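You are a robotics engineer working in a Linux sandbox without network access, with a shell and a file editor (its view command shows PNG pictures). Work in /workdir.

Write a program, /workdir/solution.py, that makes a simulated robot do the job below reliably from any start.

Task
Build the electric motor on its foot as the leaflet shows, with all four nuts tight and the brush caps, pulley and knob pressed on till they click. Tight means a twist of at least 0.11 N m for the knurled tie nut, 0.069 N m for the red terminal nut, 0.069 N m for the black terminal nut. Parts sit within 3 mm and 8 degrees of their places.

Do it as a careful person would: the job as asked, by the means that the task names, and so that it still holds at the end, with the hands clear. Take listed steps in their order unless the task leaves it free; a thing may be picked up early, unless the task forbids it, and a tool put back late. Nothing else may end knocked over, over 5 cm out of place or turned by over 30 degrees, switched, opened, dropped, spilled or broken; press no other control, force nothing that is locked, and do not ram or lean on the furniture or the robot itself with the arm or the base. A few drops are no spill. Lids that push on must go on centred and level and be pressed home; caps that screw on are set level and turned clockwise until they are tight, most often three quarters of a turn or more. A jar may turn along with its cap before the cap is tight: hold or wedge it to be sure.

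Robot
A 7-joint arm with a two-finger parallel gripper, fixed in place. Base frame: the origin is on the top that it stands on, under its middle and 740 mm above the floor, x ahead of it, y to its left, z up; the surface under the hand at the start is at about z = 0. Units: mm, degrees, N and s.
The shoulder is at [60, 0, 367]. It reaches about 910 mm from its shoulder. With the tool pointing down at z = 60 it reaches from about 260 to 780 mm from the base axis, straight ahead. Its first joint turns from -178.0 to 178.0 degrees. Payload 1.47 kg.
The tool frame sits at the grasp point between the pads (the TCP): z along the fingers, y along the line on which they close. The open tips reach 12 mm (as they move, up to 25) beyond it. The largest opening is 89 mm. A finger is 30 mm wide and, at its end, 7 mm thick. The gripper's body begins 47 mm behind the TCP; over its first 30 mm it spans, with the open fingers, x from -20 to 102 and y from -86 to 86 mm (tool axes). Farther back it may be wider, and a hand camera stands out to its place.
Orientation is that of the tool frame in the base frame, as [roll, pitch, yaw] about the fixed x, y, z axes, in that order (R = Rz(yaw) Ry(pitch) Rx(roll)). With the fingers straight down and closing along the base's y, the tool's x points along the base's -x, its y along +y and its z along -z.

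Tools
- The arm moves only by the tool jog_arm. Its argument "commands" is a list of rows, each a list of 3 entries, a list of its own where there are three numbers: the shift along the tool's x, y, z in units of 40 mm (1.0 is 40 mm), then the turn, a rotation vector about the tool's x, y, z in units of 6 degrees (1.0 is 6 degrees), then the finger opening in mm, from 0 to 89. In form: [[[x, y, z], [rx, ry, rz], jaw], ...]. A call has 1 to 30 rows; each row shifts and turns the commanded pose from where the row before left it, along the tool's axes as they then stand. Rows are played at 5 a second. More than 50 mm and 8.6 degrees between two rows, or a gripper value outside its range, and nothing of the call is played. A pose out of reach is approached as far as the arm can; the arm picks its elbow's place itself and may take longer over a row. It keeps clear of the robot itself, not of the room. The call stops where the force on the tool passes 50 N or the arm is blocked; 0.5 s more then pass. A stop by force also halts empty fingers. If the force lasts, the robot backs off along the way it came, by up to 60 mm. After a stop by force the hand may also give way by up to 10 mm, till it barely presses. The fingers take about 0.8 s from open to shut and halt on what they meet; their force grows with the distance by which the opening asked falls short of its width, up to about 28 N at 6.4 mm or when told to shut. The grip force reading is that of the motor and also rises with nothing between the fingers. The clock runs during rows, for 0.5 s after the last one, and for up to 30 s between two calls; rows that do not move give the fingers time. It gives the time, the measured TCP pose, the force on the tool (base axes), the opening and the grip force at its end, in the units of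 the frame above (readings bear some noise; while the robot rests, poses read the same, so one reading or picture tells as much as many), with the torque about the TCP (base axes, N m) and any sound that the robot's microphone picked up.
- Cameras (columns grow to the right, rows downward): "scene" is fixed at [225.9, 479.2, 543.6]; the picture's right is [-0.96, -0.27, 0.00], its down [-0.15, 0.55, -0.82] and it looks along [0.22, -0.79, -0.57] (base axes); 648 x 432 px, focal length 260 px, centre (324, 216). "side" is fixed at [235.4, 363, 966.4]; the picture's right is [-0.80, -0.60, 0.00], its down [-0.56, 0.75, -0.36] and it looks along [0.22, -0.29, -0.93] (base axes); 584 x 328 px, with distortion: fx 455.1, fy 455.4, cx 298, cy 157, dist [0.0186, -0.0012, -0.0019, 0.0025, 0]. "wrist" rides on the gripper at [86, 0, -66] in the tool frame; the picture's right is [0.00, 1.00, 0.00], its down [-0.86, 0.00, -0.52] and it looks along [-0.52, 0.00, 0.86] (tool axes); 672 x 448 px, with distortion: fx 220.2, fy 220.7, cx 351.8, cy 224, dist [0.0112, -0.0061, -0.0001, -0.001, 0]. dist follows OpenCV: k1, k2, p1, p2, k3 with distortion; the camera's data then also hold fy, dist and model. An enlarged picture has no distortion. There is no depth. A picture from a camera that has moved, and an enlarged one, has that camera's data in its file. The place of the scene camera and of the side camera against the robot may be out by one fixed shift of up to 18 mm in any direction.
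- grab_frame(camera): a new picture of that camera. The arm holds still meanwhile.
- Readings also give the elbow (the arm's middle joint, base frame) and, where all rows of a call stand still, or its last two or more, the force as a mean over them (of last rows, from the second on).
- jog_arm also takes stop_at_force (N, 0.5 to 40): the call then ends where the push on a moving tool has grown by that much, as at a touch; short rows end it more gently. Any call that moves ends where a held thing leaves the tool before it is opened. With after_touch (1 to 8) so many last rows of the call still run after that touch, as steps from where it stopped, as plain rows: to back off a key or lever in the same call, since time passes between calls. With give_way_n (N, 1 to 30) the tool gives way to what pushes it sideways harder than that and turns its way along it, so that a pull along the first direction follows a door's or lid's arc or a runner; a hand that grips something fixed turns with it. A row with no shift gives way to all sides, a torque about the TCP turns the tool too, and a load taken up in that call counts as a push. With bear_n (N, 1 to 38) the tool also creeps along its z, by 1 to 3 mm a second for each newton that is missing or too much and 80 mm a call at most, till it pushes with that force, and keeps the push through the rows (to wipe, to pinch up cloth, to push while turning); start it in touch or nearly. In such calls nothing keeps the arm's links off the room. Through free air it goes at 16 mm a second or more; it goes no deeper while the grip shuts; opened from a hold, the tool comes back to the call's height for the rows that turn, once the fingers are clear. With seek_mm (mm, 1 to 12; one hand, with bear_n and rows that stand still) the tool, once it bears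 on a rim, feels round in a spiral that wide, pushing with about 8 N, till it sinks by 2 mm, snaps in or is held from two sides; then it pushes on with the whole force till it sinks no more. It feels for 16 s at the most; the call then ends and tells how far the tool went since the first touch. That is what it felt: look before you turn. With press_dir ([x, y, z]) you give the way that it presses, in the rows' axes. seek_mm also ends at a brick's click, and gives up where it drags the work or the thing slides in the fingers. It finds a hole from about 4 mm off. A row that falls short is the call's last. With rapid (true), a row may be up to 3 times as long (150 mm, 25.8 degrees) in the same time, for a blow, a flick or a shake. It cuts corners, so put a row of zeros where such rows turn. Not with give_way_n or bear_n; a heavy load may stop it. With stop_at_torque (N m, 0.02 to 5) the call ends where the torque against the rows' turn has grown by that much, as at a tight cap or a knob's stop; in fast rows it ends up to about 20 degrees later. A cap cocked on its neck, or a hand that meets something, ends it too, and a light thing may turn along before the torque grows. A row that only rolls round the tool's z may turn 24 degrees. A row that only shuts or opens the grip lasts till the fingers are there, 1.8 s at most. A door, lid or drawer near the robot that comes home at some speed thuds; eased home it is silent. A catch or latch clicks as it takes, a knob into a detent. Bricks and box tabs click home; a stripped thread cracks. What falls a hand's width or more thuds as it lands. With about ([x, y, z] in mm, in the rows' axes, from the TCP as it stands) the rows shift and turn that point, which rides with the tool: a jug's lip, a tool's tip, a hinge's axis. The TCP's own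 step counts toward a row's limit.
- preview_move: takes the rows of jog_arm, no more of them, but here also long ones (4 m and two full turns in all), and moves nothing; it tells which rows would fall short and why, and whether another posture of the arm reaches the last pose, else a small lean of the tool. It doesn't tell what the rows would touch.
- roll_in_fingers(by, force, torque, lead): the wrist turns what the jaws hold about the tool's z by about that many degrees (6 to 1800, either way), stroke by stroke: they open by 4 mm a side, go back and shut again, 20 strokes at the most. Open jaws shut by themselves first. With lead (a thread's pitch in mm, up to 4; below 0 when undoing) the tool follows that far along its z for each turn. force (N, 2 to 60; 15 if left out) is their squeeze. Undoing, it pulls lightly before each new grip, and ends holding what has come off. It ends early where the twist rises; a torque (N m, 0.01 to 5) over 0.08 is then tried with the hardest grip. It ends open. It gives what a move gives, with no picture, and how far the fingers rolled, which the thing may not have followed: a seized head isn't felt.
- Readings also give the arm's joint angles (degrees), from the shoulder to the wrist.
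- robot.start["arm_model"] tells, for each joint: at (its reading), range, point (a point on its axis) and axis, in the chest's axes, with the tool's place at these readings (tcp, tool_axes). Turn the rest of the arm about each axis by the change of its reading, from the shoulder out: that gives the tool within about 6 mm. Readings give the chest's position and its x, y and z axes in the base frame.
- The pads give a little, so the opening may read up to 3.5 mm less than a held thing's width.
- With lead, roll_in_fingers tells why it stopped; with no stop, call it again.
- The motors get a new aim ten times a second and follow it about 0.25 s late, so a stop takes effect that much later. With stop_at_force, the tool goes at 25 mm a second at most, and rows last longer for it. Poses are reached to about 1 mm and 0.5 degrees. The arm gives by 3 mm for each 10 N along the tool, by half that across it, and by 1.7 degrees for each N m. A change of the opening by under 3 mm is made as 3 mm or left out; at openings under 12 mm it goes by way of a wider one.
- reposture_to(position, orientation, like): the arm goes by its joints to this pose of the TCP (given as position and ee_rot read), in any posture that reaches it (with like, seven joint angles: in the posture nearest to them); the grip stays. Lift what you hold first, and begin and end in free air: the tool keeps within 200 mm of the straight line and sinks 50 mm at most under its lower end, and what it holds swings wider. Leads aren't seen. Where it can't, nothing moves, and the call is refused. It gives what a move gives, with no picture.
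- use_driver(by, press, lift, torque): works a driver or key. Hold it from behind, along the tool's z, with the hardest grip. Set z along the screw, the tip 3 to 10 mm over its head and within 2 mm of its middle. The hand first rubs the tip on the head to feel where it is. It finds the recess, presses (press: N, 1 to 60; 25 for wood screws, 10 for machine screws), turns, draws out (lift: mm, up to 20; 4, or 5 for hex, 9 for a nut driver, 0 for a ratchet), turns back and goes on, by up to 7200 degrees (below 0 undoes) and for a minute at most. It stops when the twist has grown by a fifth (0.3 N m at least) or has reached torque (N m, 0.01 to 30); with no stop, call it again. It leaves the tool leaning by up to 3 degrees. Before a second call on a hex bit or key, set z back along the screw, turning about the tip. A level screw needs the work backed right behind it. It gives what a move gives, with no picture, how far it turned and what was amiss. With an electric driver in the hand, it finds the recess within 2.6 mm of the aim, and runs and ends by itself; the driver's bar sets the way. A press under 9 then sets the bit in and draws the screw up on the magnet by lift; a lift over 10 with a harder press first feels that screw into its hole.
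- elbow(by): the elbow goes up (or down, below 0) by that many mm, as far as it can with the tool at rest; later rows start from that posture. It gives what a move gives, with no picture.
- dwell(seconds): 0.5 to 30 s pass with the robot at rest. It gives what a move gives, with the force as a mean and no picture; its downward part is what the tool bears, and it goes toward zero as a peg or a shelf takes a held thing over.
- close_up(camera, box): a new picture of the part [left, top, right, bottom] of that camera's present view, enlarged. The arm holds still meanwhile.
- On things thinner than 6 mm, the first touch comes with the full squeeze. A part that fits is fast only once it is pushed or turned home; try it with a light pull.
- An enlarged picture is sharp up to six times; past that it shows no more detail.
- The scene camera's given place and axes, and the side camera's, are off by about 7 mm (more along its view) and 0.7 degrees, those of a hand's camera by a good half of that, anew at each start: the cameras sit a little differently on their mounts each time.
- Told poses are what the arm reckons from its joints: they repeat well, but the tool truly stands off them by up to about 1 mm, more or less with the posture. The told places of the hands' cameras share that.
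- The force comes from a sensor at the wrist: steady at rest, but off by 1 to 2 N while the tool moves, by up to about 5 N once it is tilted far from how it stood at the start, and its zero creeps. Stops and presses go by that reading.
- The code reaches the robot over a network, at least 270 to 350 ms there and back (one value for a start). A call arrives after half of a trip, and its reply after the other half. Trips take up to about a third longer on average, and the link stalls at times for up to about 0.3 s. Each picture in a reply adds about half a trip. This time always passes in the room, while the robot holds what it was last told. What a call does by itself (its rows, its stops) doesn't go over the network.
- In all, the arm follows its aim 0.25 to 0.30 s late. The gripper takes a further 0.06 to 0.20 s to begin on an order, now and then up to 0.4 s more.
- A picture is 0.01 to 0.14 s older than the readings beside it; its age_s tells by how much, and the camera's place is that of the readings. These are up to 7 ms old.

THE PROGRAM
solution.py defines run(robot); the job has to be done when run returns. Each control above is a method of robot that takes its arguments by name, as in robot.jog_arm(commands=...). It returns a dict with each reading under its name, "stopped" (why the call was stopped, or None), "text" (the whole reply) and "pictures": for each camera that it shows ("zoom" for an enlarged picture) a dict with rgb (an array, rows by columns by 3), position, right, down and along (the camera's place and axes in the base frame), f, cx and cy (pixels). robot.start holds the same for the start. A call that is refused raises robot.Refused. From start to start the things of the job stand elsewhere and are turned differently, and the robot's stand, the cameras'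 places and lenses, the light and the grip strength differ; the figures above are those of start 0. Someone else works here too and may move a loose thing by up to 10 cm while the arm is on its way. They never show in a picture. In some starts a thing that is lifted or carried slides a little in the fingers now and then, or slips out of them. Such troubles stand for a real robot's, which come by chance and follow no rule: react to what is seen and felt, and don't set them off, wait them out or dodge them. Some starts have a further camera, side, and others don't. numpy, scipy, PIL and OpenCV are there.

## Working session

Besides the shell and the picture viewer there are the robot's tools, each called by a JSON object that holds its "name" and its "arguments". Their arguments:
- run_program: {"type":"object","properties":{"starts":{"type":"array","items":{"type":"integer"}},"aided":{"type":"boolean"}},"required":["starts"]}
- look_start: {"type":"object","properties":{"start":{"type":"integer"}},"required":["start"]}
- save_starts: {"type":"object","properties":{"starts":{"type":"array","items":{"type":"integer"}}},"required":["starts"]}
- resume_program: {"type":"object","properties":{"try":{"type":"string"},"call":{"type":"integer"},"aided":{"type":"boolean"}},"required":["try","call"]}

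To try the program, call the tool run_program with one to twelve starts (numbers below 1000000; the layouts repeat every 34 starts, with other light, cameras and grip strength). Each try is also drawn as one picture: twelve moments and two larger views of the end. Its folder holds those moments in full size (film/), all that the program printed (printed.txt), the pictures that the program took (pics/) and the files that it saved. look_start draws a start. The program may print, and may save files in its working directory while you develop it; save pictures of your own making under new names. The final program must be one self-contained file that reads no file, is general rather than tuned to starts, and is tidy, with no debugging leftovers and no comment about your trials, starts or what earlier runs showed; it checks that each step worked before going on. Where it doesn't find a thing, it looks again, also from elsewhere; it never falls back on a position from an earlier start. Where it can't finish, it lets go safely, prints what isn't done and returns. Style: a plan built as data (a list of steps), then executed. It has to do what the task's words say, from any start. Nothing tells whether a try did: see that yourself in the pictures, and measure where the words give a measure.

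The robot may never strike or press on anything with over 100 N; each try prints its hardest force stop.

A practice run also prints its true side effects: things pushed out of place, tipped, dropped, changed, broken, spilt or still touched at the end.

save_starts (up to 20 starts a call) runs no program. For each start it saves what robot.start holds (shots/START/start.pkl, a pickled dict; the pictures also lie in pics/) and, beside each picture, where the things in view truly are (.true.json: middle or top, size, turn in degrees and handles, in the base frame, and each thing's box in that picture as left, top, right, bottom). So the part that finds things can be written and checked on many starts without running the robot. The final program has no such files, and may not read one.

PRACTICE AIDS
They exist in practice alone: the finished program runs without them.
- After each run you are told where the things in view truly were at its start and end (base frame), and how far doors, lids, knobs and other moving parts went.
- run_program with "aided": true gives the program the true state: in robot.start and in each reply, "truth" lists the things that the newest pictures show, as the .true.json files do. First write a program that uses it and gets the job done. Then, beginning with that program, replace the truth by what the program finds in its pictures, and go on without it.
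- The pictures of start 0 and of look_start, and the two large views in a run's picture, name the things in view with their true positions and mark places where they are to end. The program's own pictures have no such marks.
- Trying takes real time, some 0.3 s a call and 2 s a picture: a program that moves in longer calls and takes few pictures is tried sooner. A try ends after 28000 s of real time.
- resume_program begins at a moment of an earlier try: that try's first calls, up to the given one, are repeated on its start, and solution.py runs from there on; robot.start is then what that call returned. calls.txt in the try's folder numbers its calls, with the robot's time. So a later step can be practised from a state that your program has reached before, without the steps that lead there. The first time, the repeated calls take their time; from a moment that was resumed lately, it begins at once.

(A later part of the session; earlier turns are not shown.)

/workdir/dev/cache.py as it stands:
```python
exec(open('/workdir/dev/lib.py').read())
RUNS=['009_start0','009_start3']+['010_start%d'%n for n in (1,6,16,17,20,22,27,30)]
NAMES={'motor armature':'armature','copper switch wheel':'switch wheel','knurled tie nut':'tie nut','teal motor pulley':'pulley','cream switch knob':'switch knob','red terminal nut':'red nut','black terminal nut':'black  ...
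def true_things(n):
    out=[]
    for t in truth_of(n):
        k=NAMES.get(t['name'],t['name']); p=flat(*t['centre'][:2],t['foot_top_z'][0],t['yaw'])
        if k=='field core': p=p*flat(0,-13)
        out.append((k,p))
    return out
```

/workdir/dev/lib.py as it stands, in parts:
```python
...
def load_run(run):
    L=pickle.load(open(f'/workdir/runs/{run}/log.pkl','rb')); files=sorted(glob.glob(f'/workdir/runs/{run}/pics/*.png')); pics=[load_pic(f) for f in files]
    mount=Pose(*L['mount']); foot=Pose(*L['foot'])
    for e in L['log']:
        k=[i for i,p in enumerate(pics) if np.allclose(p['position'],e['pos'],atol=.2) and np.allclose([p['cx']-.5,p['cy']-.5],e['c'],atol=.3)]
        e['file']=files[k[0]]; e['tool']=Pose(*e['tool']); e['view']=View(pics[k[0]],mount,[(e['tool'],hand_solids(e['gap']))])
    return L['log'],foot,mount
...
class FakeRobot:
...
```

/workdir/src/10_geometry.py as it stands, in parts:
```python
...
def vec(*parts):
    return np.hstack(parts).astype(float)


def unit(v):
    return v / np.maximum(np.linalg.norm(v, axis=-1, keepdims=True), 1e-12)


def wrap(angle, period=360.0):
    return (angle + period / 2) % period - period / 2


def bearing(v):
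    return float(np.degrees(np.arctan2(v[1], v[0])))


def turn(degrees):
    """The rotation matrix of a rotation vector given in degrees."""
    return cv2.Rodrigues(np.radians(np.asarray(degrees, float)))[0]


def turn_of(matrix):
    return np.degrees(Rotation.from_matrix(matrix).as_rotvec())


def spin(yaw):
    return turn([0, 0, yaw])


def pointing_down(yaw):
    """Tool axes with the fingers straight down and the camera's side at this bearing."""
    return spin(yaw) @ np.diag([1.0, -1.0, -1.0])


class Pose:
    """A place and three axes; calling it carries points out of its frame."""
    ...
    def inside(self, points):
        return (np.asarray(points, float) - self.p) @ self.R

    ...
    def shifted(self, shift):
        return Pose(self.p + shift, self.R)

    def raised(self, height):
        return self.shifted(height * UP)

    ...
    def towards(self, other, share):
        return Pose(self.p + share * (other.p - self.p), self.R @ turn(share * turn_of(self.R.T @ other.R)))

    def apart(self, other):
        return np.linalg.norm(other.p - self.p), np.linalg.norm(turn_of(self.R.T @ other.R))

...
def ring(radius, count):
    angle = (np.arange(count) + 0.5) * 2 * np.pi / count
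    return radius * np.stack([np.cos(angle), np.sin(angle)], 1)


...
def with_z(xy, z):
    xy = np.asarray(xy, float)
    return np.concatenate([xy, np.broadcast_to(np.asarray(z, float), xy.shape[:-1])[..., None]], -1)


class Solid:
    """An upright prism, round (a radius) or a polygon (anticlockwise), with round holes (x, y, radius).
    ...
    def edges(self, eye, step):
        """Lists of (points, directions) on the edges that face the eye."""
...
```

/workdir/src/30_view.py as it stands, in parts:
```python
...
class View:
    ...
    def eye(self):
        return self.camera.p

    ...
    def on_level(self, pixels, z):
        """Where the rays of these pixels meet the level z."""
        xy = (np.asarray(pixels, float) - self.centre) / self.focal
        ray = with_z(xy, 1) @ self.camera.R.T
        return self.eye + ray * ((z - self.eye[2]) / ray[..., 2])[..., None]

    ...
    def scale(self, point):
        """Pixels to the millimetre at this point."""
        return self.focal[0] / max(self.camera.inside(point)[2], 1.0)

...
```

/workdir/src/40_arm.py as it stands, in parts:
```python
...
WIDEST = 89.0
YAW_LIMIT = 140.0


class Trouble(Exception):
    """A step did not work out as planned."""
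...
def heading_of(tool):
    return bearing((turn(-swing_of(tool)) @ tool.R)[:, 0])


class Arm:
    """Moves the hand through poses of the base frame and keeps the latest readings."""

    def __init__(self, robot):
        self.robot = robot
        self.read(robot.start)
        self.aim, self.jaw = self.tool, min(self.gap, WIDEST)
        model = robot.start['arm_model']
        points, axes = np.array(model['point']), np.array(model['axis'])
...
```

View /workdir/v/a.png

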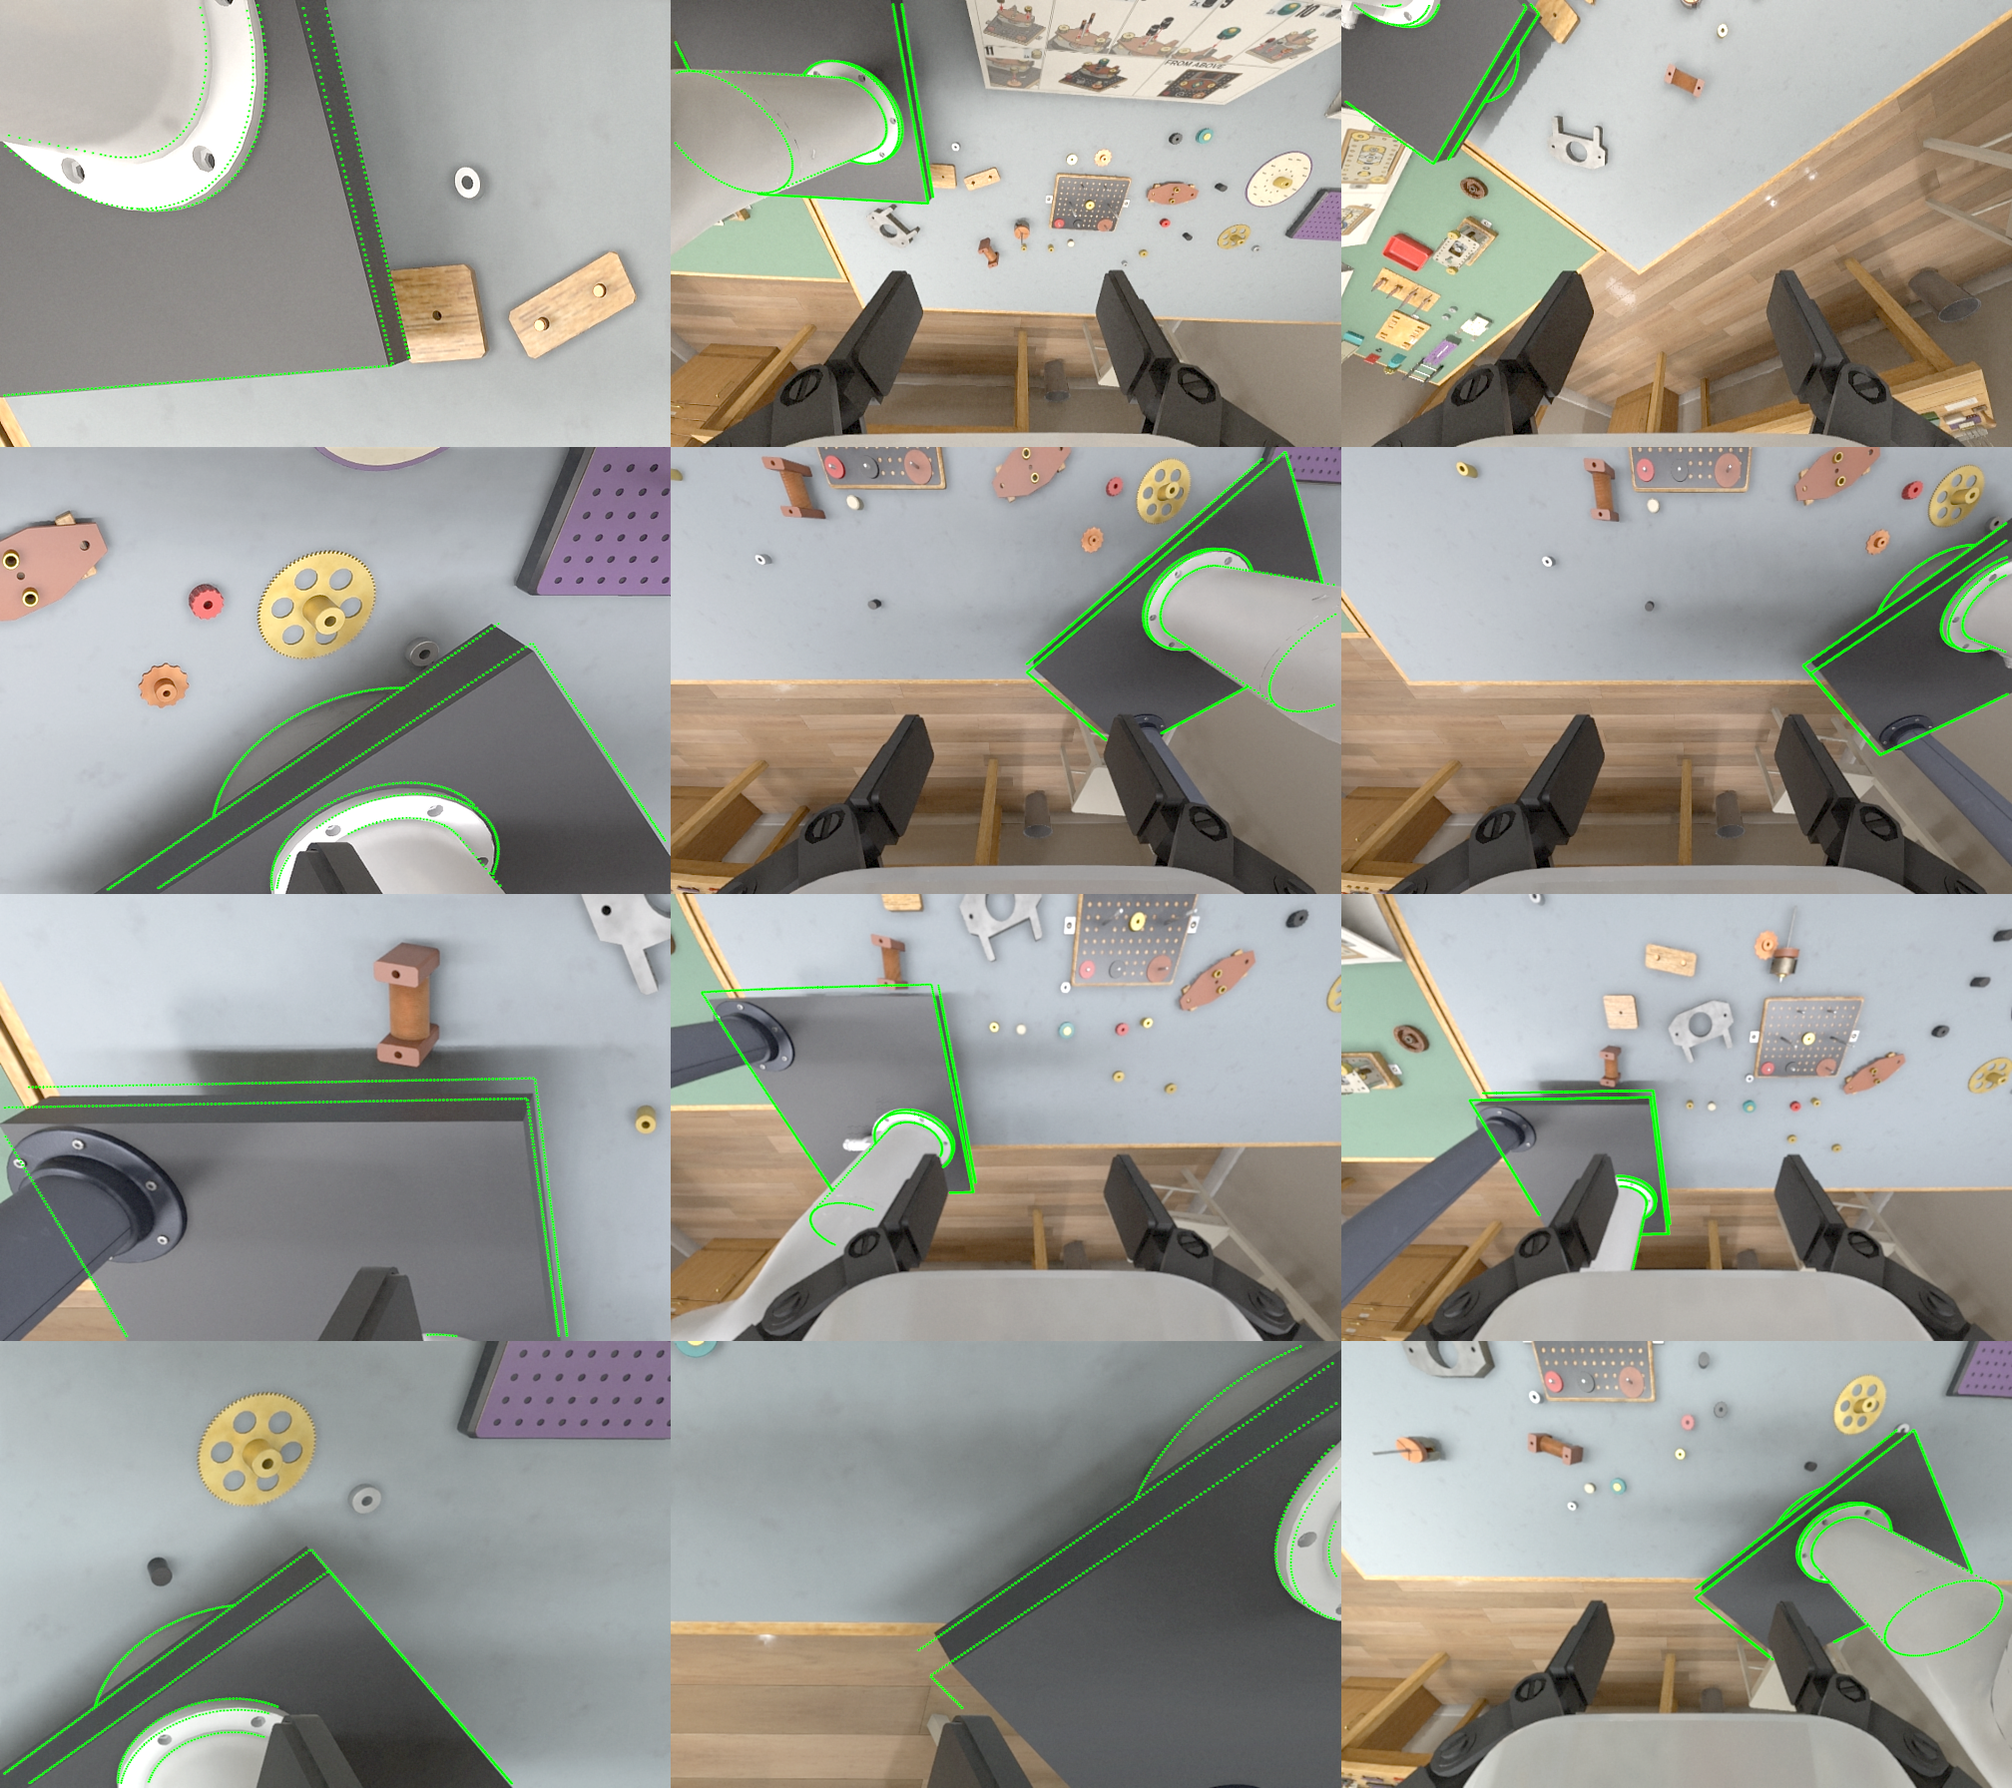

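```bash
cd /workdir; mkdir -p old; cp -r src old/src_ctx2
python3 - <<'E'
import re
s=open('/workdir/src/40_arm.py').read()
head=s[:s.index('class Arm:')]
head=head.replace("YAW_LIMIT = 140.0\n","TWIST_LIMIT = 140.0\n")
body='''class Linkage:
    """What the arm's joints can do."""

    def __init__(self, start):
        model, chest = start['arm_model'], Pose(start['chest position'], np.transpose(start['chest axes']))
        self.at, self.limits = np.array(model['at']), np.array(model['range'])
        self.points, self.axes = chest(model['point']), np.array(model['axis']) @ chest.R.T
        self.tool = chest * Pose(model['tcp'], np.transpose(model['tool_axes']))
        self.shoulder, elbow, wrist = self.points[[1, 3, 5]]
        self.longest = np.linalg.norm(elbow - self.shoulder) + np.linalg.norm(wrist - elbow)
        self.hand_length = (self.tool.p - wrist) @ self.axes[6]
        self.wrist_offset = np.linalg.norm(np.cross(self.tool.p - wrist, self.axes[6]))

    def place(self, joints):
        """The tool's pose and the joints' points and axes in this posture."""
        carry, points, axes = Pose(), [], []
        for point, axis, change in zip(self.points, self.axes, joints - self.at):
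            points.append(carry(point))
            axes.append(carry.R @ axis)
            swung = turn(axis * change)
            carry = carry * Pose(point - swung @ point, swung)
        return carry * self.tool, np.array(points), np.array(axes)

    def posture(self, tool):
        """The joint angles for a pose with the elbow on top, or None if there are none."""
        joints = vec(bearing(self.wrist_of(tool) - self.shoulder), 20, 0, 110, 0, 60, -self.twist_of(tool))
        for _ in range(30):
            now, points, axes = self.place(joints)
            miss = vec(tool.p - now.p, 200 * np.radians(turn_of(tool.R @ now.R.T)))
            if np.linalg.norm(miss) < 0.2:
                within = (joints > self.limits[:, 0] + 4).all() and (joints < self.limits[:, 1] - 4).all()
                return joints if within and joints[5] > 8 else None
            slopes = np.hstack([np.cross(axes, now.p - points), 200 * axes]) * (np.arange(7) != 2)[:, None]
            step = np.degrees(np.linalg.solve(slopes @ slopes.T + 25 * np.eye(7), slopes @ miss))
            joints = joints + step / max(1, np.abs(step).max() / 25)
        return None

    def forearm(self, joints):
        """Points along the underside of the forearm."""
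        elbow, wrist = self.place(joints)[1][[3, 5]]
        line = wrist + np.linspace(0, 1, 12)[:, None] * (elbow - wrist)
        return (line[:, None] + np.vstack([with_z(ring(50, 8), -20), [0, 0, -55]])).reshape(-1, 3)

    def bearing_of(self, point):
        return bearing(point - self.shoulder)

    def twist_of(self, tool):
        """The camera's side against the way out from the shoulder; the last joint can't pass 180 degrees."""
        return wrap(heading_of(tool) - self.bearing_of(tool.p))

    def wrist_of(self, tool):
        out, along = spin(self.bearing_of(tool.p))[:, 0], tool.R[:, 2]
        return tool.p - self.hand_length * along - self.wrist_offset * unit(out - (out @ along) * along)

    def slack(self, tool):
        """By how much the arm could still stretch at this pose, and by how much it could still fold."""
        span = self.wrist_of(tool) - self.shoulder
        return self.longest - 6 - np.linalg.norm(span), span @ spin(self.bearing_of(tool.p))[:, 0] - 125

    def within_reach(self, tool):
        """The nearest pose, in or out from the shoulder, that the arm reaches with ease."""
        out = spin(self.bearing_of(tool.p))[:, 0]
        for _ in range(150):
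            stretch, fold = self.slack(tool)
            if stretch > 4 and fold > 0:
                break
            tool = tool.shifted(out * (3 if fold <= 0 else -3))
        return tool


class Arm:
    """Moves the hand through poses of the base frame and keeps the latest readings."""

    def __init__(self, robot):
        self.robot, self.linkage, self.sounds = robot, Linkage(robot.start), []
        self.read(robot.start)
        self.aim, self.jaw = self.tool, min(self.gap, WIDEST)

    def read(self, reply):
        self.tool = Pose(reply['position'], Rotation.from_euler('xyz', reply['ee_rot'], degrees=True).as_matrix())
        self.gap, self.joints, self.stopped = reply['finger_gap'], np.array(reply['joint angles']), reply['stopped']
        self.force = np.array(reply.get('mean force', reply['contact_force']), float)
        self.sounds += [line for line in reply['text'].splitlines() if line.startswith('heard')]

    def rows(self, path, step):
        """Rows of jog_arm through a path of poses, finger openings (numbers) and pauses (None)."""
        rows, here = [], self.aim
        for item in path:
            if not isinstance(item, Pose):
                self.jaw = self.jaw if item is None else float(np.clip(item, 0, WIDEST))
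                rows.append([[0, 0, 0], [0, 0, 0], self.jaw])
                continue
            start, (shift, angle) = here, here.apart(item)
            count = int(max(1, np.ceil(shift / step), np.ceil(angle / 8.3)))
            for i in range(count):
                there = start.towards(item, (i + 1) / count)
                rows.append([(here.inside(there.p) / 40).tolist(), (turn_of(here.R.T @ there.R) / 6).tolist(), self.jaw])
                here = there
        return rows, here

    def play(self, *path, step=40.0, **options):
        """Goes along the path. Returns whether the arm got to its end unstopped."""
        rows, goal = self.rows(path, step)
        for i in range(0, len(rows), 30):
            self.read(self.robot.jog_arm(commands=rows[i:i + 30], **options))
            if self.stopped:
                break
        shift, angle = goal.apart(self.tool)
        arrived = not self.stopped and shift < 6 and angle < 3
        self.aim = goal.towards(self.tool, 0.25) if arrived and 'bear_n' not in options else self.tool
        return arrived

    def bear(self, force, rows, **options):
        """Presses straight down with this force, however the hand leans."""
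        self.play(*[None] * rows, bear_n=force, press_dir=(-self.tool.R[2]).tolist(), **options)

    def settle(self, goal, within=0.45):
        """Brings the measured pose close to the goal; the joints stick a little, so each try starts from above."""
        for _ in range(3):
            miss = goal.p - self.tool.p
            if np.linalg.norm(miss[:2]) < within and abs(miss[2]) < 0.8 and goal.apart(self.tool)[1] < 0.45:
                break
            aim = Pose(self.aim.p + 0.7 * miss, turn(0.7 * turn_of(goal.R @ self.tool.R.T)) @ self.aim.R)
            self.play(aim.raised(3), aim, None)

    def swing(self, goal):
        """Goes by the joints to the goal, through air that is known to be free, and takes the upright posture."""
        like = self.linkage.posture(goal)
        if like is None:
            raise Trouble('a pose is out of reach')
        angles = Rotation.from_matrix(goal.R).as_euler('xyz', degrees=True)
        try:
            self.read(self.robot.reposture_to(position=goal.p.tolist(), orientation=angles.tolist(), like=like.tolist()))
        except self.robot.Refused as refusal:
            raise Trouble(f'the arm finds no way ({refusal})') from refusal
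        self.aim = self.tool

    def allows(self, *path):
        """Whether the arm can follow the path from where it is without meeting itself or a joint's end."""
        return 'short' not in self.robot.preview_move(commands=self.rows(path, 40)[0])['text']
'''
open('/workdir/src/40_arm.py','w').write(head+body)
E
cat > /tmp/a.py <<'E'
exec(open('/workdir/dev/cache.py').read())
import time
r=FakeRobot(0); L=Linkage(r.start); print(L.longest,L.hand_length,L.wrist_offset)
print(L.place(np.array([35.1, 24.2, -25.0, 132.8, 22.5, 26.8, 27.1]))[0].p)
t=time.time()
for lean in (0,30,-30,60,90):
  for z in (30,330):
    row=[]
    for x in (150,200,250,300,400,600,700,750,800,850,900,1000):
        T=Pose([x,0,z],pointing_down(0)@turn([0,lean,0])); q=L.posture(T); row.append(('ok' if q is not None else '--')+'%+4d'%min(L.slack(T)))
    print(lean,z,' '.join(row))
print(time.time()-t)
for h in (45,90,135,160):
    print(h,[L.posture(Pose([500,0,60],pointing_down(h)@turn([0,l,0]))) for l in (30,-30,60)])
log,foot,mount=load_run('010_start20'); V=[e['view'] for e in log if e['tag']!='foot']
sc=[len(v.edges([Solid([(140,-130),(140,230),(-140,230),(-140,-130)],75,100)],Pose(),3)[0])*v.scale(np.array([100,0,90])) for v in V]
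v=V[np.argmax(sc)]; print(v.on_level([[88,300],[186,310],[2,232],[528,228]],100))
E
python3 /tmp/a.py
```

```text
648.7936157956685 246.78131000325234 76.03578516981233
[502.64  62.8   94.84]
0 30 ---111 -- -61 -- -11 -- +38 --+138 ok+170 ok +71 ok +22 -- -27 -- -76 ---126 ---225
0 330 ok-111 ok -61 ok -11 ok +38 ok+138 ok+133 ok +41 ok  -5 -- -53 ---101 ---149 ---246
30 30 ---224 ---174 ---124 -- -74 -- +25 --+225 --+164 --+116 -- +69 ok +20 -- -27 ---124
30 330 ---224 ---174 ---124 -- -74 ok +25 ok+225 ok+171 ok+123 ok +75 ok +26 -- -22 ---120
-30 30 ok +22 ok +72 ok+122 ok+172 ok+236 ok +39 -- -59 ---109 ---159 ---208 ---258 ---358
-30 330 ok +22 ok +72 ok+122 ok+172 ok+191 ok  +8 -- -86 ---134 ---182 ---231 ---279 ---377
60 30 ---286 ---236 ---186 ---136 -- -36 --+163 --+164 --+123 -- +80 -- +36 --  -8 -- -99
60 330 ---286 ---236 ---186 ---136 -- -36 --+163 --+254 --+204 --+154 --+104 -- +54 -- -45
90 30 ---282 ---232 ---182 ---132 -- -32 --+168 --+119 -- +80 -- +40 --  +0 -- -43 ---131
90 330 ---282 ---232 ---182 ---132 -- -32 --+168 --+240 --+191 --+142 -- +93 -- +43 -- -55
0.44432854652404785
45 [array([  -2.82,   26.53,    0.  ,  135.53,   98.1 ,   21.98, -142.44]), array([  7.84,  38.91,   0.  , 109.96, -20.96,  57.63, -21.7 ]), None]
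90 [array([ -10.09,   31.3 ,    0.  ,  125.94,   49.81,   40.12, -143.77]), array([ 10.1 ,  31.3 ,   0.  , 125.94, -49.81,  40.12, -36.23]), array([ -23.41,   46.12,    0.  ,  111.67,   57.43,   70.56, -158.41])]
135 [array([  -7.83,   38.91,    0.  ,  109.96,   20.95,   57.63, -158.3 ]), array([  2.83,  26.54,   0.  , 135.53, -98.08,  21.98, -37.58]), array([ -14.67,   62.68,    0.  ,   76.68,   26.08,   96.17, -160.69])]
160 [array([  -3.79,   41.8 ,    0.  ,  103.93,    8.96,   63.56, -169.89]), array([  -1.71,   26.94,    0.  ,  133.62, -135.5 ,   12.94,  -27.79]), array([  -6.94,   71.27,    0.  ,   59.19,   11.9 ,  108.51, -169.56])]
[[-112.9   175.69  100.  ]
 [ -60.6   167.94  100.  ]
 [-138.13  219.26  100.  ]
 [ 138.47  216.47  100.  ]]
```

```bash
cd /workdir; python3 - <<'E'
s=open('/workdir/src/40_arm.py').read()
a=s.index('    def posture(self, tool):'); b=s.index('    def forearm(self')
s=s[:a]+'''    def posture(self, tool):
        """The joint angles for a pose, with elbow and wrist rolled as little as may be; None if there are none."""
        joints = vec(self.bearing_of(self.wrist_of(tool)), 20, 0, 110, 0, 50, -self.twist_of(tool))
        unrolled = np.array([0, 0, 60.0, 0, 30.0, 0, 0])
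        for _ in range(40):
            now, points, axes = self.place(joints)
            miss = vec(tool.p - now.p, 200 * np.radians(turn_of(tool.R @ now.R.T)))
            slopes = np.hstack([np.cross(axes, now.p - points), 200 * axes])
            step = np.degrees(np.linalg.solve(slopes @ slopes.T + np.diag(unrolled + 40),
                                              slopes @ miss - unrolled * np.radians(joints)))
            joints = joints + step / max(1, np.abs(step).max() / 25)
            if np.abs(step).max() < 0.3:
                break
        within = (joints > self.limits[:, 0] + 4).all() and (joints < self.limits[:, 1] - 4).all()
        return joints if within and np.linalg.norm(miss) < 4 else None

'''+s[b:]
open('/workdir/src/40_arm.py','w').write(s)
E
cat > /tmp/a.py <<'E'
exec(open('/workdir/dev/cache.py').read())
import time
r=FakeRobot(0); L=Linkage(r.start)
t=time.time()
for lean in (0,30,-30,60,90):
  for z in (30,330):
    row=[]
    for x in (150,200,250,300,400,600,700,750,800,850,900,1000):
        T=Pose([x,0,z],pointing_down(0)@turn([0,lean,0])); q=L.posture(T); row.append(('ok' if q is not None else '--')+'%+4d'%min(L.slack(T)))
    print(lean,z,' '.join(row))
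print(time.time()-t)
np.set_printoptions(precision=0)
for x in (400,550):
 for h in (0,45,90,135,160):
    print(x,h,*[L.posture(Pose([x,0,60],pointing_down(h)@turn([0,l,0]))) for l in (20,-30,60)])
E
python3 /tmp/a.py
```

```text
0 30 ---111 -- -61 -- -11 ok +38 ok+138 ok+170 ok +71 ok +22 -- -27 -- -76 ---126 ---225
0 330 ok-111 ok -61 ok -11 ok +38 ok+138 ok+133 ok +41 ok  -5 -- -53 ---101 ---149 ---246
30 30 ---224 ---174 ---124 ok -74 ok +25 ok+225 ok+164 ok+116 ok +69 ok +20 -- -27 ---124
30 330 ---224 ---174 ---124 -- -74 ok +25 ok+225 ok+171 ok+123 ok +75 ok +26 -- -22 ---120
-30 30 ok +22 ok +72 ok+122 ok+172 ok+236 ok +39 -- -59 ---109 ---159 ---208 ---258 ---358
-30 330 ok +22 ok +72 ok+122 ok+172 ok+191 ok  +8 -- -86 ---134 ---182 ---231 ---279 ---377
60 30 ---286 ---236 ---186 ---136 -- -36 ok+163 ok+164 ok+123 ok +80 ok +36 ok  -8 -- -99
60 330 ---286 ---236 ---186 ---136 -- -36 ok+163 ok+254 ok+204 ok+154 ok+104 ok +54 -- -45
90 30 ---282 ---232 ---182 ---132 -- -32 --+168 ok+119 ok +80 ok +40 --  +0 -- -43 ---131
90 330 ---282 ---232 ---182 ---132 -- -32 ok+168 ok+240 ok+191 ok+142 ok +93 ok +43 -- -55
0.502544641494751
400 0 [ -0.  23.   0. 166.  -0. -29.  -0.] [ -0.  30.  -0. 127.  -0.  53.  -0.] None
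400 45 [   2.   18.    1.  150.  100.   13. -141.] [ 15.  27.  -6. 133. -20.  47. -19.] None
400 90 [ -20.   19.   14.  149.   46.   21. -141.] [ 25.  22. -13. 145. -52.  32. -28.] [ -43.   39.   14.  131.   49.   60. -164.]
400 135 [ -12.   22.    6.  141.   18.   34. -157.] [   4.   17.    1.  152. -111.   25.  -21.] [ -23.   49.    7.  106.   20.   82. -165.]
400 160 [  -5.   23.    3.  138.    8.   38. -170.] [  22.   33.   -6.  167.   20.  -46. -160.] None
550 0 [ -0.  31.   0. 138.   0. -10.  -0.] [ 0. 51. -0. 87. -0. 72. -0.] [ -0.  60.   0. 139.  -0. -80.  -0.]
550 45 [-33.  35.  29. 134.   8.   3. -64.] [ 12.  46.  -6.  97. -15.  62. -27.] [ -30.   39.   13.  129.  107.   48. -169.]
550 90 [ -18.   35.   13.  120.   25.   31. -120.] [ 24.  38. -15. 117. -34.  38. -49.] [ -37.   53.   17.  102.   45.   64. -147.]
550 135 [  -9.   40.    5.  107.   12.   49. -150.] [  52.   44.  -40.  137.   10.   -5. -121.] [ -18.   74.    8.   55.   21.  104. -152.]
550 160 [  -4.   42.    2.  102.    5.   55. -166.] [  24.   37.  -15.  141.   19.  -23. -165.] None
```

```bash
cd /workdir && ls -la . src dev
```

```text
.:
total 112
drwxr-xr-x 11 agent agent  4096 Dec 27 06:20 .
drwxr-xr-x 22 root  root   4096 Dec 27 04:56 ..
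drwxr-xr-x  2 agent agent  4096 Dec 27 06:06 __pycache__
-rwxr-xr-x  1 agent agent   360 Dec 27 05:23 build.sh
drwxr-xr-x  2 agent agent  4096 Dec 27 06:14 dev
-rw-r--r--  1 agent agent   788 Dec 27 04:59 mont.py
drwxr-xr-x  3 agent agent  4096 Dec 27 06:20 old
drwxr-xr-x  2 agent agent  4096 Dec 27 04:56 pics
drwxr-xr-x 30 agent agent  4096 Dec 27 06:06 runs
drwxr-xr-x 36 agent agent  4096 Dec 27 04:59 shots
-rw-r--r--  1 agent agent 55675 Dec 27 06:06 solution.py
drwxr-xr-x  2 agent agent  4096 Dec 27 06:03 src
drwxr-xr-x  3 agent agent  4096 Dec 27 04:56 start0
drwxr-xr-x  2 agent agent  4096 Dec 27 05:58 v

dev:
total 104
drwxr-xr-x  2 agent agent 4096 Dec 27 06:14 .
drwxr-xr-x 11 agent agent 4096 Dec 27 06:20 ..
-rw-r--r--  1 agent agent 2763 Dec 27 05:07 ba0.py
-rw-r--r--  1 agent agent  588 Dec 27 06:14 cache.py
-rw-r--r--  1 agent agent 1923 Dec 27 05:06 cam0.py
-rw-r--r--  1 agent agent 1652 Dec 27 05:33 common.py
-rw-r--r--  1 agent agent 2003 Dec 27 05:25 e1.py
-rw-r--r--  1 agent agent 2070 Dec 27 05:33 e2.py
-rw-r--r--  1 agent agent 8148 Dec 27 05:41 e3.py
-rw-r--r--  1 agent agent 2746 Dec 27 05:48 e4.py
-rw-r--r--  1 agent agent 1912 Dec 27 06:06 e5.py
-rw-r--r--  1 agent agent 3836 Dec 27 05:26 lib.py
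-rw-r--r--  1 agent agent  322 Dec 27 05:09 m1.py
-rw-r--r--  1 agent agent 1835 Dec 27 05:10 m2.py
-rw-r--r--  1 agent agent  440 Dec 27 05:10 m3.py
-rw-r--r--  1 agent agent 2111 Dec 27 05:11 m4.py
-rw-r--r--  1 agent agent  821 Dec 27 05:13 m5.py
-rw-r--r--  1 agent agent  852 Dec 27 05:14 m6.py
-rw-r--r--  1 agent agent  377 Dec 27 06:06 r.py
-rw-r--r--  1 agent agent  744 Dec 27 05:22 st1.py
-rw-r--r--  1 agent agent  468 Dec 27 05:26 t1.py
-rw-r--r--  1 agent agent  745 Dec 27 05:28 t2.py
-rw-r--r--  1 agent agent  354 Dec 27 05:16 t_foot.py
-rw-r--r--  1 agent agent 2458 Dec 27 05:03 x0.py
-rw-r--r--  1 agent agent  240 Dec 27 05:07 x_007.npy

src:
total 68
drwxr-xr-x  2 agent agent 4096 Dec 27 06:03 .
drwxr-xr-x 11 agent agent 4096 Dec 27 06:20 ..
-rw-r--r--  1 agent agent  291 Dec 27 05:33 00_head.py
-rw-r--r--  1 agent agent 8417 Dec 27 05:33 10_geometry.py
-rw-r--r--  1 agent agent 2751 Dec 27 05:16 20_shapes.py
-rw-r--r--  1 agent agent 2024 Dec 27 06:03 25_plan.py
-rw-r--r--  1 agent agent 7220 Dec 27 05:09 30_view.py
-rw-r--r--  1 agent agent 9778 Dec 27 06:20 40_arm.py
-rw-r--r--  1 agent agent 1928 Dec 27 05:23 45_eye.py
-rw-r--r--  1 agent agent 5567 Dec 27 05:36 50_foot.py
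-rw-r--r--  1 agent agent 3260 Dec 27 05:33 60_room.py
```

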